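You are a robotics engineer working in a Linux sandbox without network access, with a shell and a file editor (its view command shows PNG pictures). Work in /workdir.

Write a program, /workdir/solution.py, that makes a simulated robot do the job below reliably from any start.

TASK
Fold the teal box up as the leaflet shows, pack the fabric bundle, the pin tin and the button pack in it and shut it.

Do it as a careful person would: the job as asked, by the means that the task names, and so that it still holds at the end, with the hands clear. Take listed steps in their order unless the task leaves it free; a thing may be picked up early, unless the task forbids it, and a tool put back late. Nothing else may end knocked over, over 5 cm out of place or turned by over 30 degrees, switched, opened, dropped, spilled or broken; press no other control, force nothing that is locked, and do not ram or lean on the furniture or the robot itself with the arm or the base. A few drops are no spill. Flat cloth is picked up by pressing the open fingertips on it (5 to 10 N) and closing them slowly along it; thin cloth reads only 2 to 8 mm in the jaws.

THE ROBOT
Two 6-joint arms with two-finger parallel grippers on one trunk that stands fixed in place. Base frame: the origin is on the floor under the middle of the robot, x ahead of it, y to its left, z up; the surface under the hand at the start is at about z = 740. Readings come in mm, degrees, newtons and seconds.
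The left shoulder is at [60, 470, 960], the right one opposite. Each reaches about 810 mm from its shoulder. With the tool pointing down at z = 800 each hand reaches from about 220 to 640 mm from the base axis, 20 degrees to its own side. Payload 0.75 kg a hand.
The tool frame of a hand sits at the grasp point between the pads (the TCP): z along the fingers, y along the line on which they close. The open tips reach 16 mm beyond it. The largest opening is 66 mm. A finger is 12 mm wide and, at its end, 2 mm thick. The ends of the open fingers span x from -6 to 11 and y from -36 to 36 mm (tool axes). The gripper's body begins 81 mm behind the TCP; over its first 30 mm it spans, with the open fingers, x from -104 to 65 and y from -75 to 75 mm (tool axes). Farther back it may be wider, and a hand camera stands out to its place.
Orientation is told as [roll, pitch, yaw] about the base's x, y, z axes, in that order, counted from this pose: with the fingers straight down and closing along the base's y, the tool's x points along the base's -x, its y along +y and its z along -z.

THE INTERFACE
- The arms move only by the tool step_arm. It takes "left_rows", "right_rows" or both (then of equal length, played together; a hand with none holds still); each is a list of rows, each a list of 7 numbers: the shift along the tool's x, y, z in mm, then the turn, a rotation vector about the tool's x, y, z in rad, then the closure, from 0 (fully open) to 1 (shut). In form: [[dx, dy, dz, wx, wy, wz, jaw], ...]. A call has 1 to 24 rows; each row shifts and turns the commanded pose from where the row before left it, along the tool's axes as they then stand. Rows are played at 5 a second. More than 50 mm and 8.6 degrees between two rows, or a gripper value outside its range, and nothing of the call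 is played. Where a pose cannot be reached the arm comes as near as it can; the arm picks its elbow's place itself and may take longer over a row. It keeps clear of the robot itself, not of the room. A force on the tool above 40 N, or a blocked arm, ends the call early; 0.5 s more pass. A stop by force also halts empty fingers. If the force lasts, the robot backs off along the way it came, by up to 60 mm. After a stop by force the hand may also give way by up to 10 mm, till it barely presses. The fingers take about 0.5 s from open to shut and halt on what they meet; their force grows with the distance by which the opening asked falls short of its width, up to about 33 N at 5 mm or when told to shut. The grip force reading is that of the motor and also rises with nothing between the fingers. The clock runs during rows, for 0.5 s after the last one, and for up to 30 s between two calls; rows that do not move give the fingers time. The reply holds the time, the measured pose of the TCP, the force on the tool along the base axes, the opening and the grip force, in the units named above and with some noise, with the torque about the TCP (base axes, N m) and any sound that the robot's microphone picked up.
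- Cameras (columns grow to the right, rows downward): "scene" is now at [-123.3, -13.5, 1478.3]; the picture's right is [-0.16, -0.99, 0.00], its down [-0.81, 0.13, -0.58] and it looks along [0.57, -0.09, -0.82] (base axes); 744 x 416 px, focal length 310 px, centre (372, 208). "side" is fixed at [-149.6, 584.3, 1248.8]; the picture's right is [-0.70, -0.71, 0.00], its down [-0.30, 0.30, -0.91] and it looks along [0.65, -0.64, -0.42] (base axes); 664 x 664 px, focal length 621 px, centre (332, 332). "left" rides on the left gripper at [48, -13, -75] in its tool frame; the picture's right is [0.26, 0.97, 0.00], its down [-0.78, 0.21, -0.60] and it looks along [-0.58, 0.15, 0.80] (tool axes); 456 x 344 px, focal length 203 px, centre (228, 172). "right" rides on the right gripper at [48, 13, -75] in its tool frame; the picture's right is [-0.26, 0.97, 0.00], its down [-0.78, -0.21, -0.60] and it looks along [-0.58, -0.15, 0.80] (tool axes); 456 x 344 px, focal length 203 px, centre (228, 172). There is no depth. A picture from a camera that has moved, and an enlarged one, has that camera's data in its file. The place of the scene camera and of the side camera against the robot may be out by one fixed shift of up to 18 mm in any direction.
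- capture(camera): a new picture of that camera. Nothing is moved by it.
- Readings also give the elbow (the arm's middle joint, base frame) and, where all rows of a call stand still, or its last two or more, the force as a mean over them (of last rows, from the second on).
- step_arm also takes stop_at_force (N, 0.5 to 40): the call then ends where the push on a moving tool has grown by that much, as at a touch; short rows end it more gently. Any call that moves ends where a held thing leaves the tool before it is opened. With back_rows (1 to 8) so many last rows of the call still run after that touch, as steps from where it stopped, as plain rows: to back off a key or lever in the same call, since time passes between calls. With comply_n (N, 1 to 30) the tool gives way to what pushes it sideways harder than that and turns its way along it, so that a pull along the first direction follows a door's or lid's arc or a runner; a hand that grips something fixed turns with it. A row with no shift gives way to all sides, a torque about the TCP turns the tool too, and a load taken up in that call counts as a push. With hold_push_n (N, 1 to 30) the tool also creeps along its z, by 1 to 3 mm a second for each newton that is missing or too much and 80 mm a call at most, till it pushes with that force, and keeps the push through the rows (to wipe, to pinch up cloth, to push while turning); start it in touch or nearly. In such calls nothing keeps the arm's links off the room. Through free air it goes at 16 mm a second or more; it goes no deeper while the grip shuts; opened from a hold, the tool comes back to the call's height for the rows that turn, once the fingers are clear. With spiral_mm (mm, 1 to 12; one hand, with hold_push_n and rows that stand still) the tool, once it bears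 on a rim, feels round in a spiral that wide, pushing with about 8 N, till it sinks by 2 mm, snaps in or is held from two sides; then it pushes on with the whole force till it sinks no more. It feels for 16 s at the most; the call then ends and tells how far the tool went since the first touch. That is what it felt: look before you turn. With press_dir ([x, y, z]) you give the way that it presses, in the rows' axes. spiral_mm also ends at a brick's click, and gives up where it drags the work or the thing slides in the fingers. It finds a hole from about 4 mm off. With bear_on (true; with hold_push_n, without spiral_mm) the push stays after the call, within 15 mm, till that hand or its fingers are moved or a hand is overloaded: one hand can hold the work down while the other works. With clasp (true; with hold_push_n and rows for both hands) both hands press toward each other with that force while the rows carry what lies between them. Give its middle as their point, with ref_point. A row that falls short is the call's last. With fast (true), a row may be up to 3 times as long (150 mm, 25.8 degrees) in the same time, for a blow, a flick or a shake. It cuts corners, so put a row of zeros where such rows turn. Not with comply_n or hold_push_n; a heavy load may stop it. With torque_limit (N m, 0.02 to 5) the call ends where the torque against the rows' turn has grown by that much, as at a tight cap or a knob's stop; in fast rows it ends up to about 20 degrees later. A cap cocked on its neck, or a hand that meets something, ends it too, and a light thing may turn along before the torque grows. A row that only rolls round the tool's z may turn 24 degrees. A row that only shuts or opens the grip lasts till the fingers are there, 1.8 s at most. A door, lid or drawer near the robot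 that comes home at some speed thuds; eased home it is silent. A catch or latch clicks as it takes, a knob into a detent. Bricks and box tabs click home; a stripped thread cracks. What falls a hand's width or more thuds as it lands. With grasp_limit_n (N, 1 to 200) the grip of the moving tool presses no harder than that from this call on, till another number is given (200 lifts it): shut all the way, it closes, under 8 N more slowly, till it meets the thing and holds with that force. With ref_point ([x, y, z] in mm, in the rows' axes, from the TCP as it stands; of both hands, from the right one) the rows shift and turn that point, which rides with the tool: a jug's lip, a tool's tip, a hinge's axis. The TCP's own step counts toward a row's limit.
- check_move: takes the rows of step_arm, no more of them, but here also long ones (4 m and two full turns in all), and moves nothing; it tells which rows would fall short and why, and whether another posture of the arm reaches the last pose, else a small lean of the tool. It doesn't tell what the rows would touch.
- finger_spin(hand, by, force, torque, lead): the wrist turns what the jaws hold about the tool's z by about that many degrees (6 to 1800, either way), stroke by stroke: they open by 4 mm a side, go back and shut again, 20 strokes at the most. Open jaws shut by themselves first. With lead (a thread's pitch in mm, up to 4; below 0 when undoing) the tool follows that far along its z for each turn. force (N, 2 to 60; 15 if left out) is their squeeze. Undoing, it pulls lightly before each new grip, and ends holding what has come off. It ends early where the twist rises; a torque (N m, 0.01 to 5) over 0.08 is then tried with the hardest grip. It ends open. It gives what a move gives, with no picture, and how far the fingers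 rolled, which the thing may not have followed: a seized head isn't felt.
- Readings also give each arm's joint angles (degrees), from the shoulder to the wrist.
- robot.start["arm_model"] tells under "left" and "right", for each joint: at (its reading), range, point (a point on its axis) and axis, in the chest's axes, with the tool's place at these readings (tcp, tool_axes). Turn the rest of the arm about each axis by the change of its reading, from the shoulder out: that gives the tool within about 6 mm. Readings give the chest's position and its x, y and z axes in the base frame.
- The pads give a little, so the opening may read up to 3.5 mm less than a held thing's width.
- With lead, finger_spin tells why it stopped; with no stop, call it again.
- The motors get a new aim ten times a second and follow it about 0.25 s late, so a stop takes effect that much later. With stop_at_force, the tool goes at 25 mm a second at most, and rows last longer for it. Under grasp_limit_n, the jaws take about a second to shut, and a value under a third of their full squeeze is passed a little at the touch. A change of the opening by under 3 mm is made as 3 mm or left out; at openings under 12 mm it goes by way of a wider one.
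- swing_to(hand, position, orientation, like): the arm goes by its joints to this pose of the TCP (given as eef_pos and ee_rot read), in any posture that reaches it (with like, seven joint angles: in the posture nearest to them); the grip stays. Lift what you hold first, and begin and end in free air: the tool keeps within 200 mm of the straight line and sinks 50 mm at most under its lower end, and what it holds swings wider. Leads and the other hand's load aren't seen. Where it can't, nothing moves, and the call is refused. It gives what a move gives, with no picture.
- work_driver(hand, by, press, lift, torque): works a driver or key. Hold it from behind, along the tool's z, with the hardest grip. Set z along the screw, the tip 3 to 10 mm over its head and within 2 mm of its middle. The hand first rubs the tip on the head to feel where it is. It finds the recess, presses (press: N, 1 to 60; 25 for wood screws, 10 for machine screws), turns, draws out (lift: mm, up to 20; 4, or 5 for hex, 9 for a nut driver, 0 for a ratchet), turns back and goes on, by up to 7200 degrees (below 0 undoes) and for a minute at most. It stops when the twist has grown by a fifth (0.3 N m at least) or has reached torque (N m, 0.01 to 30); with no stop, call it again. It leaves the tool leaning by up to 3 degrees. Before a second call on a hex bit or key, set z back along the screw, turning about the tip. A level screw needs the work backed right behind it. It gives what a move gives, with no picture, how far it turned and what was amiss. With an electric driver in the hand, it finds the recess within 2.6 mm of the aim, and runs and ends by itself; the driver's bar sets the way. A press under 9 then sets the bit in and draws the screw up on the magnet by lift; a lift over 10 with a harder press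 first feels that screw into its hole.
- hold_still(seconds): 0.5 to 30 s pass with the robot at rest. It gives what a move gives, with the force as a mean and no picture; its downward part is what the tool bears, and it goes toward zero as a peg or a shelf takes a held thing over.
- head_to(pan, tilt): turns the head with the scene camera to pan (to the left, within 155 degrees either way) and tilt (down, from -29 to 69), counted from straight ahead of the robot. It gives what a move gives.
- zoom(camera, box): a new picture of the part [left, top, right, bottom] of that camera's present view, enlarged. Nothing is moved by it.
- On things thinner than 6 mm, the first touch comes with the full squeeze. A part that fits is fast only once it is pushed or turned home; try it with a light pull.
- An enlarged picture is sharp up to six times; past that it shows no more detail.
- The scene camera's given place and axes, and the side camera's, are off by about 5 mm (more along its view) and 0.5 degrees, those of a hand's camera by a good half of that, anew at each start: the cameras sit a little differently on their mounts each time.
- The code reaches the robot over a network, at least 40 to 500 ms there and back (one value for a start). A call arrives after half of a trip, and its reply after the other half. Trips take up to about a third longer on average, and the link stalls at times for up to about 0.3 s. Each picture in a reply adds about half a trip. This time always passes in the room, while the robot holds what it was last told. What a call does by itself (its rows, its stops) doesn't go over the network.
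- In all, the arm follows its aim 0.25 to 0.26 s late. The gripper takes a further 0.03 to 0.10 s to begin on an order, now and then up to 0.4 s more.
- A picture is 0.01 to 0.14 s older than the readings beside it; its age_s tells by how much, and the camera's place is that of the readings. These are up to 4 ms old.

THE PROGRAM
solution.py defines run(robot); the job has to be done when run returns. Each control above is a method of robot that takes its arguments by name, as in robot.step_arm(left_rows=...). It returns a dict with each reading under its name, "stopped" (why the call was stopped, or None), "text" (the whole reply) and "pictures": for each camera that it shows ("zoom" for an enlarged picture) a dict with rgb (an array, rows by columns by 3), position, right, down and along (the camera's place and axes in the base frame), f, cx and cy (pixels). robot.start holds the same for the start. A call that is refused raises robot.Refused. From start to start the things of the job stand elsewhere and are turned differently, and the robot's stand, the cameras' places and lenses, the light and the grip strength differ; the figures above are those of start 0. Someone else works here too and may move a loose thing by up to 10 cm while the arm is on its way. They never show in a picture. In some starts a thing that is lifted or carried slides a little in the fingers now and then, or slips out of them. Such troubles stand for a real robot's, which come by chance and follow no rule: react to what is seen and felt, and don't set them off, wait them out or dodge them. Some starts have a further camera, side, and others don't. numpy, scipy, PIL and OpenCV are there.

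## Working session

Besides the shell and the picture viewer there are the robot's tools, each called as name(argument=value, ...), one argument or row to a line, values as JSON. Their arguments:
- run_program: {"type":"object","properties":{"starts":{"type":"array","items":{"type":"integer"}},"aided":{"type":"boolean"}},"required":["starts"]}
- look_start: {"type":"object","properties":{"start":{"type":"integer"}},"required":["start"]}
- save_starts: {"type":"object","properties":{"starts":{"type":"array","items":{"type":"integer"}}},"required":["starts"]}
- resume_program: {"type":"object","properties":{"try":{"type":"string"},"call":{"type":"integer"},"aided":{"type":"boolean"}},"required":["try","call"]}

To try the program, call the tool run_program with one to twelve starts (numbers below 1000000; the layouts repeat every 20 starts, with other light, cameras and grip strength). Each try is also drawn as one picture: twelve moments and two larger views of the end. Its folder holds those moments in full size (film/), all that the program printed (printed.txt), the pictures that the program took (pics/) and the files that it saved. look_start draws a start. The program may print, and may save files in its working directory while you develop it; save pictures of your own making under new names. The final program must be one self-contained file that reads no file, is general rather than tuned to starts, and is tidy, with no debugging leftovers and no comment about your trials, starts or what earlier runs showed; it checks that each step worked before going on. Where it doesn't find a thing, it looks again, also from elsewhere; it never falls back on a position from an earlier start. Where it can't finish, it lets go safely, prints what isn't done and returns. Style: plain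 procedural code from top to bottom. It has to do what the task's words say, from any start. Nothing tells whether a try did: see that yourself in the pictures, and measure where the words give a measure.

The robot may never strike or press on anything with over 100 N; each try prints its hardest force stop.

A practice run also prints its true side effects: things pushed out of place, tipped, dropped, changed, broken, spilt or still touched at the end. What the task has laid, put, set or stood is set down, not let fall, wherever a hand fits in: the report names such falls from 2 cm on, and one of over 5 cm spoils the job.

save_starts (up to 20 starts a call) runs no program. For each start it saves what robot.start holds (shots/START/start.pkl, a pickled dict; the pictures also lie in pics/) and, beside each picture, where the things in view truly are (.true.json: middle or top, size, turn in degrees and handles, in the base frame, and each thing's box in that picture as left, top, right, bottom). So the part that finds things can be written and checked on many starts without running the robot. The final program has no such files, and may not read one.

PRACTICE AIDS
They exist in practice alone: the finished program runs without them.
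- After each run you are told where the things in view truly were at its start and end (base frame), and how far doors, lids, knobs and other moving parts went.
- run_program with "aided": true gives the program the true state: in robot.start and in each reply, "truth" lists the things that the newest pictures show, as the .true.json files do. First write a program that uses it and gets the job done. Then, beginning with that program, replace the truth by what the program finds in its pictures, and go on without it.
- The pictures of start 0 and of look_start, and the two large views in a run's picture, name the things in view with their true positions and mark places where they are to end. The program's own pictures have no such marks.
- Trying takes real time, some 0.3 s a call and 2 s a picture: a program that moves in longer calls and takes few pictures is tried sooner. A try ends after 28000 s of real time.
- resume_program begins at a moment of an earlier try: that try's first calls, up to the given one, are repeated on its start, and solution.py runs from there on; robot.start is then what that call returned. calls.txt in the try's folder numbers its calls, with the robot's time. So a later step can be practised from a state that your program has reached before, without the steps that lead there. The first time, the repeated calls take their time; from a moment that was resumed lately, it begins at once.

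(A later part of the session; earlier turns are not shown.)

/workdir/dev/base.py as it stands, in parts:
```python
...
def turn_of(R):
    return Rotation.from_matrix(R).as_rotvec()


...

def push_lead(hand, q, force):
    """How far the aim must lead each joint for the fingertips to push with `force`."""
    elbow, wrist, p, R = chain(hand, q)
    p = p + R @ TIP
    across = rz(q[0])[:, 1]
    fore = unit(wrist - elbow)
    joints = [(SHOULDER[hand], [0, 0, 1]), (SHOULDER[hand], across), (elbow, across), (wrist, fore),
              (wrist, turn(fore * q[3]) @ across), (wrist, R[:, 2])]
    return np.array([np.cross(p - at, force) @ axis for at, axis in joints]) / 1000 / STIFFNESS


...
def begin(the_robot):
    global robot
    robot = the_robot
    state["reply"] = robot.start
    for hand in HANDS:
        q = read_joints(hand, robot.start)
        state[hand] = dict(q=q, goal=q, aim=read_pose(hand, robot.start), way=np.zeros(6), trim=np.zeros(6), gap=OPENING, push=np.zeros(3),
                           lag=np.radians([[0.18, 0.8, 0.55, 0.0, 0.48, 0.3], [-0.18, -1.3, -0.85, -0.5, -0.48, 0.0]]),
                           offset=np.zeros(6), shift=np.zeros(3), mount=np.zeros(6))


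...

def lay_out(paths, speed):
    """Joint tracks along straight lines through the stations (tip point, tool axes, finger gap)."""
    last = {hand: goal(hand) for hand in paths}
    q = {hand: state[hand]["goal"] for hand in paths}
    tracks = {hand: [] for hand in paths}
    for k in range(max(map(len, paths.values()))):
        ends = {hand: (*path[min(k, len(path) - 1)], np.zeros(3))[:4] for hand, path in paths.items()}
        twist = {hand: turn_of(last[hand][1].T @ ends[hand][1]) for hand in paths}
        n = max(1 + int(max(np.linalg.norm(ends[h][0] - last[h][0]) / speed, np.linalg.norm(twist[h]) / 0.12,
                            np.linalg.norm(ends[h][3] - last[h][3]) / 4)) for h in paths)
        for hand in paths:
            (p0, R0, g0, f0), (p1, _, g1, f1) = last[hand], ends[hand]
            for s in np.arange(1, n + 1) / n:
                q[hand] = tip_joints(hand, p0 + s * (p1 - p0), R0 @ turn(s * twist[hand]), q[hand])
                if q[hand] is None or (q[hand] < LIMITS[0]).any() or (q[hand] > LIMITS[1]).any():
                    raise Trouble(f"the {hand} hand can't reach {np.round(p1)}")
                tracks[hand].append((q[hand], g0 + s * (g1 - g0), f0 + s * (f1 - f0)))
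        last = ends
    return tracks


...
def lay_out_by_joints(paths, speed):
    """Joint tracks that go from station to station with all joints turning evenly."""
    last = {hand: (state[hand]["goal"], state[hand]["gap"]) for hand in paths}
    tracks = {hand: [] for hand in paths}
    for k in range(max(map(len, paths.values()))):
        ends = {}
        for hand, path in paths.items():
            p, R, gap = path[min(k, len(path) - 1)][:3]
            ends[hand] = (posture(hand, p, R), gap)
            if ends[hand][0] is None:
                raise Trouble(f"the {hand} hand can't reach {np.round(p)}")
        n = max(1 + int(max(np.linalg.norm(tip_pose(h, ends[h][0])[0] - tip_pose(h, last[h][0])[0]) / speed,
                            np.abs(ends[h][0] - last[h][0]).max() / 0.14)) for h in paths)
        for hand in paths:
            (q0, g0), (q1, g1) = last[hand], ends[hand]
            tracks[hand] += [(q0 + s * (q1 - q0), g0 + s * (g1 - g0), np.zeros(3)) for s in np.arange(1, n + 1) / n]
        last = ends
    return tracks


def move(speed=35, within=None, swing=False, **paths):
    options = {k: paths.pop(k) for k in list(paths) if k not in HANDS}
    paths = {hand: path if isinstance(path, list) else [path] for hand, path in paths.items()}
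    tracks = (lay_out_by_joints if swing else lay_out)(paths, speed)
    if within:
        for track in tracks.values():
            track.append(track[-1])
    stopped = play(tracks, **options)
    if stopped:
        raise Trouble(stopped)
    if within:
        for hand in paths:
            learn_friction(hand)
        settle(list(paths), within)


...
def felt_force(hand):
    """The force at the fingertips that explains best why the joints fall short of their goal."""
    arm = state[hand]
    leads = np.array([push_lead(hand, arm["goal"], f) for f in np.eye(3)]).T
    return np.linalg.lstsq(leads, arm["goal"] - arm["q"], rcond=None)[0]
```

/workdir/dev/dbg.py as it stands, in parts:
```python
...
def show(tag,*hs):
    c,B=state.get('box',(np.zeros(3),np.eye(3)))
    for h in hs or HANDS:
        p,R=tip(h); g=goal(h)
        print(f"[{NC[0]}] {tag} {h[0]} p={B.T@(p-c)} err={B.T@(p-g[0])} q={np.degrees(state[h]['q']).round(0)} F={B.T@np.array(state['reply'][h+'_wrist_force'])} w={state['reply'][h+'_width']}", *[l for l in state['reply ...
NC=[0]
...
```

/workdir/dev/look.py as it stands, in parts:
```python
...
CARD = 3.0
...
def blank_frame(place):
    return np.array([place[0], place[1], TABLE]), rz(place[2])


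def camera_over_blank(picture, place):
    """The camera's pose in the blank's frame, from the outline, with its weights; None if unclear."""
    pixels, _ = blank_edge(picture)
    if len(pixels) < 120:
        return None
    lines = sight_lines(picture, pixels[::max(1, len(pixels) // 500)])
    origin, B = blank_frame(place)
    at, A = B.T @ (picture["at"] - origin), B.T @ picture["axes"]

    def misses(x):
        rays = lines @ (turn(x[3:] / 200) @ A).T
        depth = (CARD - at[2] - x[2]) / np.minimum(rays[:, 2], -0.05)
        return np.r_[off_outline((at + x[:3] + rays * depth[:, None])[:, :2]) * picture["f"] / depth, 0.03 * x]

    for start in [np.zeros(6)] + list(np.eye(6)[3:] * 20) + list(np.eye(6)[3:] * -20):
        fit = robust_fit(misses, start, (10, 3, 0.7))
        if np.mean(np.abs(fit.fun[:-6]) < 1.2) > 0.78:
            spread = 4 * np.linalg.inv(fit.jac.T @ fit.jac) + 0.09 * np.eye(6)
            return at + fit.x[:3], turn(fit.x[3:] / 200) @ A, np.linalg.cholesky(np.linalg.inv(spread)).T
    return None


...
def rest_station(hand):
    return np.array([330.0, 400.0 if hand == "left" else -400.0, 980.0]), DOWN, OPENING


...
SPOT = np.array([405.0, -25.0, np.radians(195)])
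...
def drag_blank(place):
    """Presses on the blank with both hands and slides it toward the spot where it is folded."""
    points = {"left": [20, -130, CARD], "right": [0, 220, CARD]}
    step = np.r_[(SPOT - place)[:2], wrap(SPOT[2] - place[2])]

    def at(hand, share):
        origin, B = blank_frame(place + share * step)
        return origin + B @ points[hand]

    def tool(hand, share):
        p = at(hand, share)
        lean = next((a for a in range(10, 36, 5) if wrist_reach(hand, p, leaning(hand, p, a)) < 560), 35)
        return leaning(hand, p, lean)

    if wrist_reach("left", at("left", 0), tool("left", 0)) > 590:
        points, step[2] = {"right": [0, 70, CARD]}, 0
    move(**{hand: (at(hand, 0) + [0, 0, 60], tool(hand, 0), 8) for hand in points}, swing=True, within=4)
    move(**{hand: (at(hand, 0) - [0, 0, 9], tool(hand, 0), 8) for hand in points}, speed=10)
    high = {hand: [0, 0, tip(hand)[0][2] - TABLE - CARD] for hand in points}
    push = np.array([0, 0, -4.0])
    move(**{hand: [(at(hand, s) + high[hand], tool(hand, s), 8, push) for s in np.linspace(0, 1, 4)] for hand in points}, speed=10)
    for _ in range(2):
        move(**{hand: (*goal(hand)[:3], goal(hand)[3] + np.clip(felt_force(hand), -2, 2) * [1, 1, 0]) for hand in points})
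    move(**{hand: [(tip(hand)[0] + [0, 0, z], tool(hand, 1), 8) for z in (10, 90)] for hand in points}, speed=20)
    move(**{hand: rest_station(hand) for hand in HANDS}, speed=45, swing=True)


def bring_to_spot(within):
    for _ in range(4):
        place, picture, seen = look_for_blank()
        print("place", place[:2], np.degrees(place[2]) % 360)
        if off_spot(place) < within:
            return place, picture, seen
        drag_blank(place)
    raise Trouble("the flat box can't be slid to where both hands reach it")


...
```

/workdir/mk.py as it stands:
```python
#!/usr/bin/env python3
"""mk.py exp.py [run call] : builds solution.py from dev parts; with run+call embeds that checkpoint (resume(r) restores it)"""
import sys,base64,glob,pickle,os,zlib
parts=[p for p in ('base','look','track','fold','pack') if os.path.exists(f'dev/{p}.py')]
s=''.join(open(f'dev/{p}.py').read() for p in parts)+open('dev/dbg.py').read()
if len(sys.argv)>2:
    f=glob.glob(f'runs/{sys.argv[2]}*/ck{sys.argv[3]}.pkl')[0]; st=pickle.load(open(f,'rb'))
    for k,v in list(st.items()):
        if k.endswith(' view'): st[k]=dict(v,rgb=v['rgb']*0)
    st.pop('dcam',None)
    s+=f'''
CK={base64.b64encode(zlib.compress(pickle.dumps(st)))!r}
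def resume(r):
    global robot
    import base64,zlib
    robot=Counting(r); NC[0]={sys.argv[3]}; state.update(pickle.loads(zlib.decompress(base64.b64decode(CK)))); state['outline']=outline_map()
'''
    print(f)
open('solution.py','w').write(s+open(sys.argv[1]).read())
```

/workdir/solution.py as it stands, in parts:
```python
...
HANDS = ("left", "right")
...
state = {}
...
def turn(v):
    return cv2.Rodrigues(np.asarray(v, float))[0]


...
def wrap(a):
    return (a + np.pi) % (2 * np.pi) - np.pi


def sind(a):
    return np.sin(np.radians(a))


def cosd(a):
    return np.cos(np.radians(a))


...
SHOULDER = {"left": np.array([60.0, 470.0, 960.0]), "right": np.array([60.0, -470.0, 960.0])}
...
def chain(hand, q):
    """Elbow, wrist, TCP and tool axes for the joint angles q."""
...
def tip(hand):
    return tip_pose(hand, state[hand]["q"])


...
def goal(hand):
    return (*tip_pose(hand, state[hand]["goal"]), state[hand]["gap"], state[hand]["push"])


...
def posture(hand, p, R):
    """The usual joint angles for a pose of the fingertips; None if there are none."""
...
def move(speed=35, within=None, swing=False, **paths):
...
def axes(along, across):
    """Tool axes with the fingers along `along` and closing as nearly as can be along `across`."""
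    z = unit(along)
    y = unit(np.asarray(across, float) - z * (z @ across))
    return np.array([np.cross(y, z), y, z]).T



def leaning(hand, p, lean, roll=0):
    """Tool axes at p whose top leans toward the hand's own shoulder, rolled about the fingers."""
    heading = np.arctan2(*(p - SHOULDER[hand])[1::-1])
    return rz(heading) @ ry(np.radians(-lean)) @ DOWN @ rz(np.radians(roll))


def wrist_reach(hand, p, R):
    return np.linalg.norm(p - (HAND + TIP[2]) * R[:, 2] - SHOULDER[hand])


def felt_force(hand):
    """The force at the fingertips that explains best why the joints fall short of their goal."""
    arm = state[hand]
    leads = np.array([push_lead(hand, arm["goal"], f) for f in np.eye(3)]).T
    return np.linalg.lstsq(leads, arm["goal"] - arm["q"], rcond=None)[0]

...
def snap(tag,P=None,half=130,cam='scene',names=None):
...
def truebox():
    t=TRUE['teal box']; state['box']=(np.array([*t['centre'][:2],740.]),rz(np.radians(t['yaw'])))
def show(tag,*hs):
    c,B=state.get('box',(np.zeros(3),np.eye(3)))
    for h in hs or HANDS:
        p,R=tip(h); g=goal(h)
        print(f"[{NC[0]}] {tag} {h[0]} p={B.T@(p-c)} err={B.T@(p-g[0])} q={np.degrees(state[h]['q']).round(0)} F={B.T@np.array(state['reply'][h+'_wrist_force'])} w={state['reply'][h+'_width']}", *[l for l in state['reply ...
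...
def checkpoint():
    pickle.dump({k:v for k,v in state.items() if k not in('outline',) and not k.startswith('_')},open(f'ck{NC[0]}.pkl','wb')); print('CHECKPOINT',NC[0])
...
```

run_program(
  starts=[0,7],
  aided=true,
)

```text
start 0: the program ran to its end; ended at 153 s after 74 calls; force stops 0; side effects: none; picture: runs/015_start0/film.png
truly, at the start (base frame, mm): teal box middle [434.0, -246.0, 741.0], turned 174.0 degrees; fabric bundle middle [384.0, 253.0, 749.0], turned -92.0 degrees; teal box inside top [434.0, -247.0, 743.0], turned 174.0 degrees; pin tin middle [672.0, 271.0, 749.0], turned 77.0 degrees; button pack middle [640.0, 171.0, 749.0], turned 54.0 degrees; teal box right front ear middle [339.0, -123.0, 741.0], turned to -0.0 degrees (shut 90.0, open 0.0); teal box right side middle [327.0, -235.0, 741.0], turned to -0.0 degrees (shut 90.0, open 0.0); teal box inner wall middle [451.0, -77.0, 741.0], turned to -0.0 degrees (shut 90.0, open 0.0); teal box wall top middle [448.0, -105.0, 741.0], turned to -0.0 degrees (shut 90.0, open 0.0); teal box front wall middle [445.0, -134.0, 741.0], turned to -0.0 degrees (shut 90.0, open 0.0); teal box right back ear middle [316.0, -346.0, 741.0], turned to 0.0 degrees (shut 90.0, open 0.0); teal box left front ear middle [551.0, -145.0, 741.0], turned to -0.0 degrees (shut 90.0, open 0.0); teal box back wall middle [422.0, -357.0, 741.0], turned to -0.0 degrees (shut 90.0, open 0.0); teal box left side middle [540.0, -257.0, 741.0], turned to -0.0 degrees (shut 90.0, open 0.0)
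truly, at the end (base frame, mm): teal box middle [410.0, -31.0, 742.0], turned -166.0 degrees; fabric bundle middle [384.0, 253.0, 749.0], turned -92.0 degrees; teal box inside top [411.0, -32.0, 743.0], turned -166.0 degrees; pin tin middle [672.0, 271.0, 749.0], turned 77.0 degrees; button pack middle [640.0, 171.0, 749.0], turned 54.0 degrees; teal box right lid wing middle [370.0, -270.0, 742.0], turned to 0.1 degrees (shut 90.0, open 0.0); teal box lid flap middle [488.0, -343.0, 742.0], turned to 0.0 degrees (shut 90.0, open 0.0); teal box lid middle [463.0, -244.0, 741.0], turned to 0.0 degrees (shut 90.0, open 0.0); teal box right back ear middle [334.0, -165.0, 742.0], turned to 0.0 degrees (shut 90.0, open 0.0); teal box inner wall middle [369.0, 134.0, 742.0], turned to 0.1 degrees (shut 90.0, open 0.0); teal box back wall middle [437.0, -140.0, 742.0], turned to 0.0 degrees (shut 90.0, open 0.0); teal box left lid wing middle [558.0, -223.0, 742.0], turned to 0.0 degrees (shut 90.0, open 0.0); teal box wall top middle [376.0, 106.0, 741.0], turned to 0.0 degrees (shut 90.0, open 0.0); teal box front wall middle [383.0, 78.0, 742.0], turned to -0.0 degrees (shut 90.0, open 0.0); teal box left front ear middle [487.0, 104.0, 742.0], turned to 0.0 degrees (shut 90.0, open 0.0); teal box right side middle [306.0, -57.0, 742.0], turned to 0.0 degrees (shut 90.0, open 0.0)
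truly, parts that move: teal box right front ear turns from 90 (shut) to 0 (open) degrees: -0 at the start, -0 to -0 on the way, 0 at the end; teal box right side turns from 90 (shut) to 0 (open) degrees: -0 at the start, -0 to -0 on the way, 0 at the end; teal box inner wall turns from 90 (shut) to 0 (open) degrees: -0 at the start, -0 to 0.1 on the way, 0.1 at the end; teal box wall top turns from 90 (shut) to 0 (open) degrees: -0 at the start, -0.1 to 0.3 on the way, 0 at the end; teal box front wall turns from 90 (shut) to 0 (open) degrees: -0 at the start, -0 to -0 on the way, -0 at the end; teal box right back ear turns from 90 (shut) to 0 (open) degrees: 0 at the start, 0 to 0 on the way, 0 at the end; teal box left front ear turns from 90 (shut) to 0 (open) degrees: -0 at the start, -0 to -0 on the way, 0 at the end; teal box back wall turns from 90 (shut) to 0 (open) degrees: -0 at the start, -0 to -0 on the way, 0 at the end
place [ 429.4 -237.5] 174.44045669751029
place [428. -54.] 190.28002289031375
place [412.8 -29.4] 193.5449334283345
place [419.4 -38.4] 193.2018462924292
place [411.4 -30.8] 193.907450600851
(np.float64(0.8094874179882954), 17)
left [-0.2 -0.   0.1  1.4  0.6 -2.4] [ 2.6 -2.7 -1.3] [-1.7 -1.1  1. ]
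right [ 0.6 -0.3 -0.  -2.2 -1.8  1. ] [-6.8  3.  -2. ] [ 1.   0.2 -0.6]
[411.4 -30.8 740. ] -166.092549399149
[74] cal: box [410.0, -31.0, 742.0] y-166.0 t0
CHECKPOINT 74

start 7: the program crashed; ended at 11 s after 7 calls; force stops 0; side effects: kit box lid is still touched; picture: runs/015_start7/film.png
truly, at the start (base frame, mm): teal box middle [336.0, -103.0, 741.0], turned -126.0 degrees; fabric bundle middle [247.0, 299.0, 749.0], turned 159.0 degrees; teal box inside top [337.0, -104.0, 743.0], turned -126.0 degrees; pin tin middle [349.0, 299.0, 749.0], turned 171.0 degrees; button pack middle [464.0, 263.0, 749.0], turned 75.0 degrees; teal box front wall middle [245.0, -37.0, 741.0], turned to -0.0 degrees (shut 90.0, open 0.0); teal box left front ear middle [308.0, 50.0, 741.0], turned to -0.0 degrees (shut 90.0, open 0.0); teal box wall top middle [222.0, -20.0, 741.0], turned to -0.0 degrees (shut 90.0, open 0.0); teal box inner wall middle [199.0, -3.0, 741.0], turned to -0.0 degrees (shut 90.0, open 0.0); teal box left side middle [399.0, -17.0, 741.0], turned to -0.0 degrees (shut 90.0, open 0.0); teal box right front ear middle [182.0, -123.0, 741.0], turned to -0.0 degrees (shut 90.0, open 0.0); teal box right side middle [272.0, -190.0, 741.0], turned to -0.0 degrees (shut 90.0, open 0.0); teal box back wall middle [426.0, -169.0, 741.0], turned to -0.0 degrees (shut 90.0, open 0.0); teal box left back ear middle [489.0, -83.0, 741.0], turned to 0.0 degrees (shut 90.0, open 0.0); thread cone middle [595.0, 615.0, 771.0], turned -90.0 degrees; teal box right back ear middle [362.0, -255.0, 741.0], turned to 0.0 degrees (shut 90.0, open 0.0)
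truly, at the end (base frame, mm): teal box middle [336.0, -103.0, 742.0], turned -126.0 degrees; fabric bundle middle [247.0, 299.0, 749.0], turned 159.0 degrees; teal box inside top [337.0, -104.0, 743.0], turned -126.0 degrees; pin tin middle [349.0, 299.0, 749.0], turned 171.0 degrees; button pack middle [464.0, 263.0, 749.0], turned 75.0 degrees; teal box lid middle [512.0, -233.0, 741.0], turned to 0.0 degrees (shut 90.0, open 0.0); teal box wall top middle [222.0, -20.0, 741.0], turned to 0.0 degrees (shut 90.0, open 0.0); teal box front wall middle [245.0, -37.0, 741.0], turned to 0.0 degrees (shut 90.0, open 0.0); teal box inner wall middle [199.0, -3.0, 741.0], turned to 0.0 degrees (shut 90.0, open 0.0); teal box left lid wing middle [572.0, -157.0, 741.0], turned to 0.0 degrees (shut 90.0, open 0.0); teal box right front ear middle [182.0, -123.0, 741.0], turned to -0.0 degrees (shut 90.0, open 0.0); teal box lid flap middle [595.0, -293.0, 741.0], turned to 0.0 degrees (shut 90.0, open 0.0); teal box right lid wing middle [458.0, -313.0, 741.0], turned to 0.0 degrees (shut 90.0, open 0.0); teal box back wall middle [426.0, -169.0, 741.0], turned to -0.0 degrees (shut 90.0, open 0.0); teal box left front ear middle [308.0, 50.0, 741.0], turned to -0.0 degrees (shut 90.0, open 0.0); teal box left back ear middle [489.0, -83.0, 742.0], turned to 0.0 degrees (shut 90.0, open 0.0)
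truly, parts that move: teal box front wall turns from 90 (shut) to 0 (open) degrees: -0 at the start, -0 to -0 on the way, 0 at the end; teal box left front ear turns from 90 (shut) to 0 (open) degrees: -0 at the start, -0 to -0 on the way, -0 at the end; teal box wall top turns from 90 (shut) to 0 (open) degrees: -0 at the start, -0 to -0 on the way, 0 at the end; teal box inner wall turns from 90 (shut) to 0 (open) degrees: -0 at the start, -0 to -0 on the way, 0 at the end; teal box left side turns from 90 (shut) to 0 (open) degrees: -0 at the start, -0 to -0 on the way, -0 at the end; teal box right front ear turns from 90 (shut) to 0 (open) degrees: -0 at the start, -0 to -0 on the way, -0 at the end; teal box right side turns from 90 (shut) to 0 (open) degrees: -0 at the start, -0 to -0 on the way, -0 at the end; teal box back wall turns from 90 (shut) to 0 (open) degrees: -0 at the start, -0 to -0 on the way, -0 at the end
place [ 339.4 -100.4] 233.61761387850973
Traceback (most recent call last):
  File "solution.py", line 701, in run
    print(calibrate())
          ~~~~~~~~~^^
  File "solution.py", line 629, in calibrate
    place, picture, seen = bring_to_spot(25)
                           ~~~~~~~~~~~~~^^^^
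  File "solution.py", line 618, in bring_to_spot
    drag_blank(place)
    ~~~~~~~~~~^^^^^^^
  File "solution.py", line 602, in drag_blank
    move(**{hand: (at(hand, 0) - [0, 0, 9], tool(hand, 0), 8) for hand in points}, speed=10)
    ~~~~^^^^^^^^^^^^^^^^^^^^^^^^^^^^^^^^^^^^^^^^^^^^^^^^^^^^^^^^^^^^^^^^^^^^^^^^^^^^^^^^^^^^
  File "solution.py", line 321, in move
    raise Trouble(stopped)
<run_path>.Trouble: left hand out of reach, approached as far as the arm canrow 6 (row 6: the arm would meet the robot's body; short by 9.0 mm and 0.0 degrees)
```

```bash
cd /workdir; python3 - <<'E'
s=open('/workdir/dev/look.py').read()
s=s.replace('''    points = {"left": [20, -130, CARD], "right": [0, 220, CARD]}
''','''    origin, B = blank_frame(place)
    spots = [np.array([x, y, CARD]) for y in (-140, -100, -60, -20) for x in (0, -40, 40)]
    spots = [s for s in spots if (origin + B @ s)[0] > 300 and np.linalg.norm((origin + B @ s - SHOULDER["left"])[:2]) < 705]
    points = {"left": spots[0], "right": [-20, 220, CARD]} if spots else {"right": [0, 70, CARD]}
''')
s=s.replace('''wrap(SPOT[2] - place[2])]
''','''wrap(SPOT[2] - place[2]) if spots else 0]
''')
s=s.replace('''    if wrist_reach("left", at("left", 0), tool("left", 0)) > 590:
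        points, step[2] = {"right": [0, 70, CARD]}, 0
''','')
s=s.replace('''        print("place", place[:2], np.degrees(place[2]) % 360)
''','')
open('/workdir/dev/look.py','w').write(s)
E
cat > dev/fake.py <<'E'
"""python3 dev/fake.py : dry run of solution.py's run() with perfect tracking; prints reach/singularity/clearance per move"""
import numpy as np, sys, traceback
from scipy.spatial import cKDTree
G={'__name__':'x'}; exec(open('/workdir/solution.py').read(),G); st=G['state']
def grid(*r): return np.stack(np.meshgrid(*[np.linspace(a,b,max(2,int(abs(b-a)/8)+1)) for a,b in r]),-1).reshape(-1,3)
BODY=np.vstack([grid((-32,28),(-75,75),(-97,-125)),grid((-110,-62),(-22,22),(-105,-150)),grid((-62,-30),(-12,12),(-110,-130)),grid((-30,30),(-32,32),(-125,-235))])
def cloud(h,q,gap):
    p,R=G['tip_pose'](h,q); pts=[BODY,grid((40,62),(-22,22),(-85,-110))]
    for s in np.arange(0,98,6):
        w=min(5+.37*s,29); a=gap/2+.07*s; b=gap/2+min(2+.45*s,29)
        for sg in(1,-1): pts.append(grid((-w,w),(sg*a,sg*b),(-s,-s)))
    P=p+np.vstack(pts)@R.T
    e,w,_,_=G['chain'](h,q); F=e+np.linspace(0,1,12)[:,None]*(w-e)
    return np.vstack([P]+[F+d*30 for d in np.r_[np.eye(3),-np.eye(3)]])
n=[0]
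def play(tracks,**o):
    L=len(next(iter(tracks.values()))); m={h:[999,0,9999,0,999] for h in tracks}; dm=999
    for k in range(L):
        for h,t in tracks.items():
            q,gap,push=t[k]; dq=np.degrees(np.abs(q-st[h]['goal']).max()); st[h].update(goal=q,q=q,gap=gap,push=push)
            p,R=G['tip_pose'](h,q); a=m[h]; a[0]=min(a[0],abs(np.degrees(q[4]))); a[1]=max(a[1],G['wrist_reach'](h,p,R)); a[3]=max(a[3],dq)
        if k%3==0 or k==L-1:
            C={h:cloud(h,st[h]['q'],st[h]['gap']) for h in G['HANDS']}
            dm=min(dm,cKDTree(C['left']).query(C['right'][::2])[0].min())
            for h in tracks:
                c=C[h]; m[h][2]=min(m[h][2],np.maximum(c[:,0]-180,c[:,2]-830).min()); m[h][4]=min(m[h][4],c[:len(BODY),2].min()-740)
    n[0]+=1+(L-1)//24
    f=[x for x in traceback.extract_stack() if x.filename=='<string>' and x.name not in('move','settle')]
    bad=dm<25 or any(a[0]<14 or a[1]>585 or a[2]<15 or a[3]>14 or a[4]<30 for a in m.values())
    if bad or '-v' in sys.argv: print('!' if bad else ' ',f[-1].name,f[-1].lineno,f'n{L} apart{dm:.0f}',*[f"| {h[0]} q4>{a[0]:.0f} reach{a[1]:.0f} plat{a[2]:.0f} dq{a[3]:.0f} body{a[4]:.0f} q={np.degrees(st[h]['q']).round().astype(int)}" for h,a in m.items()])
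class Rb:
    start={}; Refused=Exception
    def __getattr__(s,k): return lambda **kw: st['reply']
G['play']=play; G['FAKE']=True
for k in('snap','show','checkpoint','learn_friction','note','truebox','take','locate'): G[k]=lambda *a,**k:None
G['print']=lambda *a,**k:None
G['run'](Rb()); print('calls',n[0])
E
cat > dev/fold.py <<'E'

# ---------------------------------------------------------------- folding

SIDE_HINGE = 81.5
WALL = 51.0
HOLD = 24.0


def on_box(*p):
    return state["box"][0] + state["box"][1] @ np.array(p, float)


def along_box(*v):
    return state["box"][1] @ np.array(v, float)


def tool_on_box(lean_x, lean_y, across):
    """Tool axes whose top leans toward the box's +x and +y by these angles; the fingers close along `across`."""
    return axes(along_box(-np.tan(np.radians(lean_x)), -np.tan(np.radians(lean_y)), -1), along_box(*across))


def lifted(station, by):
    return (station[0] + [0, 0, by], *station[1:3])


def hold_station(hand, x, y, lean=28, roll=0, gap=30):
    p = on_box(x, y, CARD)
    return p + [0, 0, 5 * sind(lean)], leaning(hand, p, lean, roll), gap


def hold_down(hand, station, force=HOLD):
    move(**{hand: [station, (*station, np.array([0, 0, -force]))]}, speed=8)


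def let_up(hand, by=80):
    p, R = tip(hand)
    move(**{hand: [(p, R, state[hand]["gap"]), (p + [0, 0, by], R, state[hand]["gap"])]}, speed=25)


def press_on(hand, most=14, within=1.5, tries=4):
    """Adds force until the fingertips reach their goal against a crease; False if they don't."""
    for _ in range(tries):
        if np.linalg.norm(tip(hand)[0] - goal(hand)[0]) < within:
            return True
        force = state[hand]["push"] + 0.9 * felt_force(hand)
        move(**{hand: [(*goal(hand)[:3], force * min(1, most / np.linalg.norm(force)))] * 2})
    return np.linalg.norm(tip(hand)[0] - goal(hand)[0]) < 2 * within


def fold_side(side, H=11, T=4):
    hand, holder = ("right", "left") if side > 0 else ("left", "right")
    y, gap = 15 * side, 45
    R = tool_on_box(15, 5, (1, 0, 0)) if side > 0 else tool_on_box(-8, -30, (1, 0, 0))

    def finger(angle, radius, inward=0, around=0, down=0, z=0):
        out, up = np.array([side * cosd(angle), 0, sind(angle)]), np.array([-side * sind(angle), 0, cosd(angle)])
        p = on_box(side * SIDE_HINGE, y, CARD / 2 + z) + along_box(*(radius * out - CARD / 2 * up))
        return p - side * gap / 2 * R[:, 1], R, gap, along_box(*(around * up - inward * out - [0, 0, down]))

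    hold = hold_station(holder, -35 * side, -y)
    move(**{hand: lifted(finger(0, WALL + 7), 80), holder: lifted(hold, 80)}, swing=True)
    move(**{hand: lifted(finger(0, WALL + 7), 15), holder: lifted(hold, 15)}, within=1)
    hold_down(holder, hold)
    move(**{hand: finger(0, WALL + 7, z=-2)}, speed=4)
    z = tip(hand)[0][2] - finger(0, WALL + 7)[0][2]; show('down',hand)
    move(**{hand: finger(0, WALL, 2, down=1, z=z)}, speed=2); show('slide',hand)
    move(**{holder: (*hold, along_box(side * H / 3, 0, -HOLD)), hand: finger(0, WALL, H, down=1, z=z)}); show('push'); snap('push',cam=hand)
    for a in (10,25,50):
        move(**{hand: finger(a, WALL, H, T, z=z)}, speed=2); show(f'a{a}',hand); snap('',cam=hand)
    move(**{holder: (*hold, along_box(0, 0, -HOLD)), hand: finger(65, 40, 0, T+2, z=z)}, speed=3); show('a65',hand); snap('',cam=hand)
    for a in (90,105,120):
        move(**{hand: finger(a, 40, 0, T+2, z=z)}, speed=4); show(f'a{a}',hand); snap('',cam=hand)
        press_on(hand); show(f'on',hand); snap('',cam=hand); print(state['box'][1].T@state[hand]['push'])
        move(**{hand: finger(a-35, 40, z=z)}, speed=6); snap('rel',cam=hand)
        if a==105 and side>0: break
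    let_up(hand); let_up(holder)
E
cat > dev/e8.py <<'E'
def run(r):
    resume(r)
    fold_side(1)
    move(**{h:rest_station(h) for h in HANDS},swing=True); snap('end',half=200); truebox(); checkpoint()
    fold_side(-1)
    move(**{h:rest_station(h) for h in HANDS},swing=True); snap('end',half=200); truebox(); checkpoint()
E
python3 mk.py dev/e8.py 015_start0 74; python3 dev/fake.py -v | cut -c1-200 | awk 'NR<8 || (NR>18 && NR<40)'
```

```text
runs/015_start0/ck74.pkl
! fold_side 714 n13 apart25 | r q4>43 reach418 plat50 dq4 body157 q=[ 61  23 103 -10  43 -35] | l q4>35 reach513 plat151 dq4 body158 q=[-51  40  76  -1  35   2]
! fold_side 715 n3 apart25 | r q4>33 reach414 plat18 dq5 body92 q=[ 61  31 105 -13  33 -31] | l q4>28 reach511 plat151 dq4 body93 q=[-51  47  77  -1  28   2]
! hold_down 685 n9 apart24 | l q4>26 reach511 plat141 dq1 body78 q=[-51  49  77  -1  26   2]
! fold_side 717 n5 apart24 | r q4>31 reach412 plat16 dq0 body75 q=[ 61  34 105 -14  31 -29]
! fold_side 719 n4 apart18 | r q4>31 reach417 plat17 dq0 body75 q=[ 60  34 104 -13  31 -31]
! fold_side 720 n3 apart18 | l q4>26 reach511 plat141 dq0 body78 q=[-51  49  77  -1  26   2] | r q4>31 reach417 plat20 dq0 body75 q=[ 60  34 104 -13  31 -31]
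! fold_side 722 n5 apart18 | r q4>31 reach417 plat21 dq0 body77 q=[ 60  33 104 -13  32 -31]
  fold_side 715 n3 apart72 | l q4>53 reach577 plat172 dq3 body50 q=[ -37   61   50  -32   53 -121] | r q4>18 reach425 plat91 dq5 body93 q=[ 51  35 101   4  18  -3]
  hold_down 685 n9 apart65 | r q4>16 reach425 plat91 dq1 body78 q=[ 51  37 101   4  16  -4]
  fold_side 717 n5 apart67 | l q4>51 reach578 plat161 dq0 body33 q=[ -37   63   50  -33   51 -120]
  fold_side 719 n4 apart68 | l q4>50 reach577 plat162 dq1 body33 q=[ -37   62   52  -33   50 -120]
  fold_side 720 n3 apart68 | r q4>16 reach425 plat91 dq0 body78 q=[ 51  37 101   4  16  -4] | l q4>50 reach573 plat166 dq0 body33 q=[ -37   62   52  -33   50 -120]
  fold_side 722 n5 apart63 | l q4>50 reach573 plat167 dq0 body35 q=[ -37   61   53  -33   50 -120]
  fold_side 722 n7 apart55 | l q4>51 reach572 plat170 dq0 body44 q=[ -37   59   54  -32   51 -121]
  fold_side 722 n12 apart41 | l q4>50 reach569 plat174 dq0 body57 q=[ -38   55   58  -32   50 -122]
  fold_side 723 n6 apart29 | r q4>16 reach425 plat91 dq0 body78 q=[ 51  37 101   4  16  -4] | l q4>47 reach560 plat181 dq1 body70 q=[ -40   53   62  -33   47 -122]
! fold_side 725 n5 apart16 | l q4>45 reach550 plat180 dq1 body71 q=[ -41   51   66  -33   45 -122]
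! fold_side 727 n5 apart19 | l q4>46 reach556 plat179 dq1 body67 q=[ -39   54   61  -33   48 -121]
! fold_side 725 n9 apart13 | l q4>44 reach554 plat181 dq1 body68 q=[ -42   50   69  -34   44 -122]
! fold_side 727 n5 apart14 | l q4>45 reach551 plat181 dq1 body72 q=[ -40   53   63  -33   47 -122]
! fold_side 725 n9 apart15 | l q4>42 reach548 plat178 dq1 body70 q=[ -43   49   71  -34   42 -122]
! fold_side 727 n5 apart14 | l q4>43 reach545 plat180 dq1 body71 q=[ -41   51   66  -33   46 -122]
! let_up 690 n5 apart18 | l q4>46 reach552 plat180 dq2 body75 q=[ -41   44   63  -29   54 -128]
! let_up 690 n11 apart18 | r q4>16 reach428 plat91 dq3 body78 q=[ 51  27 100   3  27  -3]
  run 785 n15 apart58 | l q4>56 reach543 plat150 dq8 body174 q=[-14 -14 117  -1  76 -12] | r q4>30 reach424 plat105 dq3 body171 q=[ 13 -12 115   2  79  12]
calls 36
```

```bash
cd /workdir; cat > dev/track.py <<'E'

# ---------------------------------------------------------------- the box as it is being folded

def mirrored(half):
    return half + [(-x, y) for x, y in reversed(half)]


# name: (panel it hangs on, a point of its crease, the way from the crease into the panel, outline), all on the flat blank
PANELS = {
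    "floor": (None, None, None, mirrored([(81.5, -86.6), (81.5, 86.5)])),
    "front": ("floor", (0, -86.6), (0, -1), mirrored([(83, -137.8), (83, -86.6)])),
    "top": ("front", (0, -137.8), (0, -1), mirrored([(78.6, -144.4), (78.6, -137.8)])),
    "inner": ("top", (0, -144.4), (0, -1), mirrored([(75.7, -193), (78.3, -144.4)])),
    "back": ("floor", (0, 86.5), (0, 1), mirrored([(81.5, 86.5), (81.5, 137.4)])),
    "lid": ("back", (0, 137.4), (0, 1), mirrored([(77.2, 137.4), (77.2, 300.8)])),
    "flap": ("lid", (0, 300.8), (0, 1), mirrored([(72.3, 300.8), (60.7, 343.8)])),
}
for sign, where in ((1, "near"), (-1, "far")):
    for name, parent, crease, way, corners in (
            ("side", "floor", (81.5, 0), (1, 0), [(81.5, -84), (132.5, -84), (132.5, 84), (81.5, 84)]),
            ("front ear", where + " side", (0, -83.2), (0, -1), [(85, -84), (85, -143), (120.3, -143), (130.3, -123), (130.3, -84)]),
            ("back ear", where + " side", (0, 83.2), (0, 1), [(85, 84), (130.3, 84), (130.3, 121.4), (120.3, 141.7), (85, 141.7)]),
            ("wing", "lid", (77.2, 0), (1, 0), [(77.2, 143.6), (91.8, 149), (111.8, 175), (120, 191.6), (120, 277.4), (77.2, 293.8)])):
        PANELS[f"{where} {name}"] = (parent, (sign * crease[0], crease[1]), (sign * way[0], way[1]), [(sign * x, y) for x, y in corners])


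def panel_frame(name, angles):
    """Turn and shift that carry points of the flat blank to where the panel is, in the box's frame."""
    parent, crease, way, _ = PANELS[name]
    if parent is None:
        return np.eye(3), np.zeros(3)
    R, shift = panel_frame(parent, angles)
    crease = np.r_[crease, CARD / 2]
    fold = turn(np.radians(angles.get(name, 0.0)) * np.array([way[1], -way[0], 0]))
    return R @ fold, shift + R @ (crease - fold @ crease)


def on_panel(name, angles, point):
    R, shift = panel_frame(name, angles)
    return np.asarray(point, float) @ R.T + shift
E
cat > dev/geo.py <<'E'
"""offline geometry helper: from geo import * (uses solution.py build)"""
import numpy as np, itertools
from scipy.spatial import cKDTree
from matplotlib.path import Path
exec(''.join(open(f'/workdir/dev/{p}.py').read() for p in('base','look','track','fold')))
np.set_printoptions(precision=1,suppress=True,linewidth=200)
for h in HANDS: state[h]=dict(offset=np.zeros(6),shift=np.zeros(3))
state['box']=blank_frame(SPOT)
def grid(*r): return np.stack(np.meshgrid(*[np.linspace(a,b,max(2,int(abs(b-a)/10)+1)) for a,b in r]),-1).reshape(-1,3)
BODY=np.vstack([grid((-32,28),(-75,75),(-97,-125)),grid((-110,-62),(-22,22),(-105,-150)),grid((-62,-30),(-12,12),(-110,-130)),grid((-30,30),(-32,32),(-125,-235)),grid((40,62),(-22,22),(-85,-110))])
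def fingers(gap,s0=0):
    pts=[]
    for s in np.arange(s0,98,6):
        w=min(5+.37*s,29); a=gap/2+.07*s; b=gap/2+min(2+.45*s,29)
        for sg in(1,-1): pts.append(grid((-w,w),(sg*a,sg*b),(-s,-s)))
    return np.vstack(pts)
def cloud(h,stn,s0=0,fing=True):
    p,R,gap=stn[:3]; q=posture(h,p,R)
    if q is None: return None,None
    e,w,_,_=chain(h,q); F=e+np.linspace(0,1,12)[:,None]*(w-e)
    return np.vstack([p+(np.vstack([BODY,fingers(gap,s0)]) if fing else BODY)@R.T]+[F+d*30 for d in np.r_[np.eye(3),-np.eye(3)]]),q
def boxcloud(angles,skip=()):
    out=[]
    for n,(_,_,_,poly) in PANELS.items():
        if n in skip: continue
        P=np.array(poly,float); g=np.stack(np.meshgrid(np.linspace(P[:,0].min(),P[:,0].max(),int(np.ptp(P[:,0])/5)+2),np.linspace(P[:,1].min(),P[:,1].max(),int(np.ptp(P[:,1])/5)+2)),-1).reshape(-1,2)
        g=g[Path(P).contains_points(g,radius=1)|Path(P).contains_points(g,radius=-1)]
        out.append(on_panel(n,angles,np.c_[g,np.full(len(g),1.5)]))
    return state['box'][0]+np.vstack(out)@state['box'][1].T
def dist(A,B): return (A if isinstance(A,cKDTree) else cKDTree(A)).query(B)[0].min()
def plat(c): return np.maximum(c[:,0]-180,c[:,2]-830).min()
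def info(h,stn):
    c,q=cloud(h,stn)
    return 'UNREACH %.0f'%wrist_reach(h,*stn[:2]) if q is None else f"q={np.degrees(q).round().astype(int)} reach{wrist_reach(h,*stn[:2]):.0f} plat{plat(c):.0f} body{c[:len(BODY),2].min()-740:.0f}"
def best_hold(holder,hand,stations,boxes,xs,ys,leans=(15,22,30),rolls=(-135,-90,-45,0,45,90,135),gap=30,top=5):
    A=cKDTree(np.vstack([cloud(hand,s)[0] for s in stations])); Bx=cKDTree(np.vstack([boxcloud(a,('floor',)) for a in boxes])); res=[]
    for x,y,l,r in itertools.product(xs,ys,leans,rolls):
        s=hold_station(holder,x,y,l,r,gap); c,q=cloud(holder,s,8)
        if q is None or abs(q[4])<.3 or wrist_reach(holder,*s[:2])>580: continue
        d1,d2=dist(A,c),dist(Bx,c[c[:,2]>755]); res.append((min(d1/2,d2*1.3),x,y,l,r,round(d1),round(d2),round(np.degrees(q[4]))))
    for r in sorted(res,reverse=True)[:top]: print('  hold x,y,lean,roll',r[1:5],'apart,box,q4',r[5:])
E
python3 -c "import matplotlib" ; cat > dev/g1.py <<'E'
from geo import *
for side in(1,-1):
  hand, holder = ("right", "left") if side > 0 else ("left", "right")
  for sg in (1,-1):
    y,gap=15*side,45
    R = tool_on_box(15, 5, (sg, 0, 0)) if side > 0 else tool_on_box(-8, -30, (sg, 0, 0))
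    def finger(angle, radius):
        p = on_box(side*(SIDE_HINGE+radius*cosd(angle)), y, radius*sind(angle))
        return p - sg*side * gap / 2 * R[:, 1], R, gap
    S=[finger(0,55),finger(50,51),finger(110,40)]
    print(side,sg,[info(hand,s) for s in S[::2]])
    best_hold(holder,hand,S,[{'near side':a} for a in ((50,110) if side>0 else (90,))]+[{'far side':110}]*(side<0),-side*np.array([20,35,50]),-side*np.array([0,20,35]),top=4)
E
cd dev; python3 g1.py
```

```text
Traceback (most recent call last):
  File "<string>", line 1, in <module>
    import matplotlib
ModuleNotFoundError: No module named 'matplotlib'
Traceback (most recent call last):
  File "/workdir/dev/g1.py", line 1, in <module>
    from geo import *
  File "/workdir/dev/geo.py", line 4, in <module>
    from matplotlib.path import Path
ModuleNotFoundError: No module named 'matplotlib'
```

```bash
cd /workdir/dev; sed -i '/matplotlib/d' geo.py; sed -i 's/g=g\[Path(P).*/g=g[[cv2.pointPolygonTest(P.astype("f4"),(float(a),float(b)),True)>-1 for a,b in g]]/' geo.py; python3 g1.py
```

```text
1 1 ['q=[ 63  34 104 -16  29 -28] reach414 plat14 body77', 'q=[ 57  36  91 -10  40 -41] reach464 plat77 body114']
  hold x,y,lean,roll (np.int64(-50), np.int64(-35), 30, -90) apart,box,q4 (29, 17, 19)
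  hold x,y,lean,roll (np.int64(-50), np.int64(-35), 30, -135) apart,box,q4 (25, 19, 19)
  hold x,y,lean,roll (np.int64(-35), np.int64(-35), 22, -90) apart,box,q4 (20, 21, 32)
  hold x,y,lean,roll (np.int64(-50), np.int64(-35), 22, -90) apart,box,q4 (19, 21, 33)
1 -1 ['q=[ 63  33 106 -16  28 152] reach414 plat15 body77', 'q=[ 56  35  92 -10  39 139] reach464 plat78 body115']
  hold x,y,lean,roll (np.int64(-50), np.int64(-35), 30, -90) apart,box,q4 (30, 17, 19)
  hold x,y,lean,roll (np.int64(-50), np.int64(-35), 30, -135) apart,box,q4 (25, 19, 19)
  hold x,y,lean,roll (np.int64(-35), np.int64(-35), 30, -90) apart,box,q4 (22, 17, 18)
  hold x,y,lean,roll (np.int64(-35), np.int64(-35), 30, -135) apart,box,q4 (20, 20, 18)
-1 1 ['q=[ -37   60   55  -32   49 -122] reach563 plat171 body35', 'q=[ -43   48   73  -33   42 -124] reach523 plat176 body73']
  hold x,y,lean,roll (np.int64(20), np.int64(35), 22, 45) apart,box,q4 (23, 7, 23)
  hold x,y,lean,roll (np.int64(20), np.int64(35), 22, -135) apart,box,q4 (24, 7, 23)
  hold x,y,lean,roll (np.int64(20), np.int64(20), 22, -135) apart,box,q4 (18, 8, 24)
  hold x,y,lean,roll (np.int64(20), np.int64(20), 22, 45) apart,box,q4 (15, 8, 25)
-1 -1 ['q=[-37  61  53 -32  50  57] reach563 plat171 body42', 'q=[-43  48  71 -32  43  54] reach523 plat176 body80']
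  hold x,y,lean,roll (np.int64(20), np.int64(35), 22, 45) apart,box,q4 (23, 7, 23)
  hold x,y,lean,roll (np.int64(20), np.int64(35), 22, -135) apart,box,q4 (24, 7, 23)
  hold x,y,lean,roll (np.int64(20), np.int64(20), 22, -135) apart,box,q4 (18, 8, 24)
  hold x,y,lean,roll (np.int64(20), np.int64(20), 22, 45) apart,box,q4 (15, 8, 25)
```

```bash
cd /workdir; python3 - <<'E'
s=open('/workdir/dev/base.py').read()
s=s.replace('''def push_lead(hand, q, force):
    """How far the aim must lead each joint for the fingertips to push with `force`."""''','''def push_lead(hand, q, push):
    """How far the aim must lead each joint for the fingertips to push with a force and a torque (N, N mm)."""''')
s=s.replace("np.array([np.cross(p - at, force) @ axis for at, axis in joints])","np.array([(np.cross(p - at, push[:3]) + push[3:]) @ axis for at, axis in joints])")
s=s.replace("push=np.zeros(3)","push=np.zeros(6)").replace("g0 + s * (g1 - g0), np.zeros(3))","g0 + s * (g1 - g0), np.zeros(6))")
s=s.replace('''        ends = {hand: (*path[min(k, len(path) - 1)], np.zeros(3))[:4] for hand, path in paths.items()}
''','''        ends = {hand: path[min(k, len(path) - 1)] for hand, path in paths.items()}
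        ends = {hand: (*end[:3], np.concatenate([*end[3:], np.zeros(6)])[:6]) for hand, end in ends.items()}
''')
s=s.replace("np.linalg.norm(ends[h][3] - last[h][3]) / 4","np.linalg.norm((ends[h][3] - last[h][3])[:3]) / 4")
s=s.replace("for f in np.eye(3)]).T\n    return np.linalg.lstsq(leads, arm[\"goal\"] - arm[\"q\"], rcond=None)[0]","for f in np.eye(6)[:3]]).T\n    return np.r_[np.linalg.lstsq(leads, arm[\"goal\"] - arm[\"q\"], rcond=None)[0], 0, 0, 0]")
s=s.replace("def lay_out(paths, speed):","def lay_out(paths, speed, swivel):").replace("np.linalg.norm(twist[h]) / 0.12","np.linalg.norm(twist[h]) / np.radians(swivel)")
s=s.replace("def move(speed=35, within=None, swing=False, **paths):","def move(speed=35, swivel=7, within=None, swing=False, **paths):")
s=s.replace("tracks = (lay_out_by_joints if swing else lay_out)(paths, speed)","tracks = lay_out_by_joints(paths, speed) if swing else lay_out(paths, speed, swivel)")
open('/workdir/dev/base.py','w').write(s)
s=open('/workdir/dev/look.py').read()
s=s.replace("np.clip(felt_force(hand), -2, 2) * [1, 1, 0])","np.clip(felt_force(hand), -2, 2) * [1, 1, 0, 0, 0, 0])")
open('/workdir/dev/look.py','w').write(s)
s=open('/workdir/mk.py').read()
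s=s.replace("    st.pop('dcam',None)\n","    st.pop('dcam',None)\n    import numpy as np\n    for h in('left','right'): st[h]['push']=np.r_[st[h]['push'],0,0,0][:6]\n")
open('/workdir/mk.py','w').write(s)
s=open('/workdir/dev/dbg.py').read()
s=s.replace('''err={B.T@(p-g[0])} q={np.degrees(state[h]['q']).round(0)} F=''','''e={B.T@(p-g[0])} r={np.degrees(B.T@turn_of(R@g[1].T))} F=''').replace('''w={state['reply'][h+'_width']}"''','''w={state['reply'][h+'_width']}/{state['reply'][h+'_grip_force']}"''')
open('/workdir/dev/dbg.py','w').write(s)
s=open('/workdir/dev/fold.py').read()
s=s[:s.index('def fold_side')]+'''def fold_side(side):
    hand = "right" if side > 0 else "left"
    y = 40 * side
    upright = tool_on_box(0, 12 if side > 0 else -18, (1, 0, 0))
    hinge = along_box(0, -side, 0)
    low = 5 * abs(along_box(0, 1, 0) @ upright[:, 2])

    def fingers(inside, tilt, gap, down=0, moment=0, jaw=None, z=0):
        R = turn(np.radians(tilt) * hinge) @ upright
        out = side * R[:, 1] * gap / 2
        force = np.array([0, 0, -down])
        return on_box(side * (SIDE_HINGE - inside), y, CARD + low + z) + out, R, gap if jaw is None else jaw, force, np.cross(-out, force) + moment * hinge

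    def span(inside, tilt):
        return inside * cosd(tilt) + np.sqrt(WALL ** 2 - (inside * sind(tilt)) ** 2)

    move(**{hand: fingers(11, -3.5, 66, z=70)}, swing=True)
    move(**{hand: fingers(11, -3.5, 66, z=12)}, within=1)
    move(**{hand: fingers(11, -3.5, 66, 3, z=-1)}, speed=4); show('down',hand)
    move(**{hand: fingers(9, -3.5, 60, 3, z=-1)}, speed=1); show('near',hand)
    move(**{hand: fingers(9, -3.5, 60, HOLD)}); show('press',hand)
    move(**{hand: [fingers(9, -3.5, 60, HOLD, jaw=0)] * 4}, grasp_limit_n=13); show('grip',hand); snap('',cam=hand)
    for a in (5,18,35):
        move(**{hand: fingers(9, a, span(9, a), HOLD, 250, jaw=0)}, swivel=1 if a<10 else 3); show(f'a{a}',hand); snap('',cam=hand)
    move(**{hand: [fingers(9, 35, 66, 10), fingers(9, -2, 66, 10)]}); show('back',hand); snap('',cam=hand)
    move(**{hand: fingers(9, -2, 56, HOLD)})
    move(**{hand: [fingers(9, -2, 54, HOLD, jaw=0)] * 4}); show('grip',hand); snap('',cam=hand)
    move(**{hand: fingers(9, 25, 46, HOLD, 250, jaw=0)}, swivel=3); show('a25',hand); snap('',cam=hand)
    move(**{hand: [fingers(9, 25, 56, 10), fingers(9, -2, 56, 10)]}); show('back',hand); snap('',cam=hand)
    move(**{hand: [fingers(9, -2, 50, HOLD), fingers(9, 0, 14, HOLD, 250)]}, speed=2); show('shut',hand); snap('',cam=hand)
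    for a in (20,30):
        move(**{hand: fingers(9, a, 14, HOLD, 250)}, swivel=3); show(f'a{a}',hand); snap('',cam=hand)
        move(**{hand: fingers(9, 10, 40, 5)}, speed=4); snap('rel',cam=hand)
    let_up(hand)
'''
open('/workdir/dev/fold.py','w').write(s)
E
python3 mk.py dev/e8.py 015_start0 74; python3 dev/fake.py | cut -c1-200
```

```text
runs/015_start0/ck74.pklTraceback (most recent call last):
  File "/workdir/dev/fake.py", line 37, in <module>
    G['run'](Rb()); print('calls',n[0])
    ~~~~~~~~^^^^^^
  File "<string>", line 832, in run
  File "<string>", line 767, in fold_side
  File "<string>", line 316, in move
  File "<string>", line 244, in lay_out
x.Trouble: the left hand can't reach [495.  31. 761.]
```

```bash
cd /workdir; sed -n 767p solution.py; python3 dev/fake.py -v 2>&1| cut -c1-200 | tail -22 | head -12
```

```text
        move(**{hand: fingers(9, a, span(9, a), HOLD, 250, jaw=0)}, swivel=1 if a<10 else 3); show(f'a{a}',hand); snap('',cam=hand)
  fold_side 776 n5 apart364 | r q4>56 reach501 plat94 dq3 body68 q=[ 46  41  89  21  56 -69]
  fold_side 775 n7 apart362 | r q4>60 reach540 plat102 dq4 body47 q=[ 41  56  63  27  85 -68]
  fold_side 776 n5 apart363 | r q4>56 reach526 plat94 dq6 body55 q=[ 46  41  89  21  56 -69]
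  let_up 731 n6 apart339 | r q4>56 reach474 plat94 dq3 body82 q=[ 46  32  87  19  66 -65]
  run 831 n10 apart368 | l q4>76 reach365 plat150 dq0 body337 q=[-14 -14 117  -1  76 -12] | r q4>67 reach464 plat120 dq8 body185 q=[ 13 -12 115   2  79  12]
  fold_side 760 n16 apart382 | l q4>63 reach576 plat160 dq8 body137 q=[ -40   53   51  -16   63 -137]
  fold_side 761 n3 apart392 | l q4>57 reach574 plat177 dq3 body79 q=[ -40   58   52  -17   57 -135]
  fold_side 762 n4 apart404 | l q4>56 reach573 plat169 dq0 body66 q=[ -40   60   52  -17   56 -134]
  fold_side 763 n2 apart408 | l q4>55 reach573 plat169 dq0 body66 q=[ -40   60   52  -17   55 -134]
  fold_side 764 n6 apart407 | l q4>55 reach573 plat169 dq0 body66 q=[ -40   60   53  -17   56 -134]
  fold_side 765 n4 apart407 | l q4>56 reach573 plat170 dq0 body67 q=[ -40   60   53  -17   56 -134]
  fold_side 767 n9 apart397 | l q4>46 reach571 plat171 dq1 body68 q=[ -42   55   61   -9   46 -139]
```

```bash
cd /workdir; python3 - <<'E'
s=open('/workdir/dev/fold.py').read()
s=s.replace("upright = tool_on_box(0, 12 if side > 0 else -18, (1, 0, 0))","upright = tool_on_box(0, 12 if side > 0 else -18, (side, 0, 0))")
s=s.replace("out = side * R[:, 1] * gap / 2","out = R[:, 1] * gap / 2")
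open('/workdir/dev/fold.py','w').write(s)
E
python3 mk.py dev/e8.py 015_start0 74; python3 dev/fake.py | cut -c1-200
```

```text
runs/015_start0/ck74.pkl
! fold_side 768 n10 apart322 | l q4>29 reach571 plat135 dq15 body47 q=[-40  60  51 -16  56  44]
! fold_side 772 n8 apart324 | l q4>30 reach569 plat153 dq14 body59 q=[-41  59  52 -16  55  44]
calls 42
```

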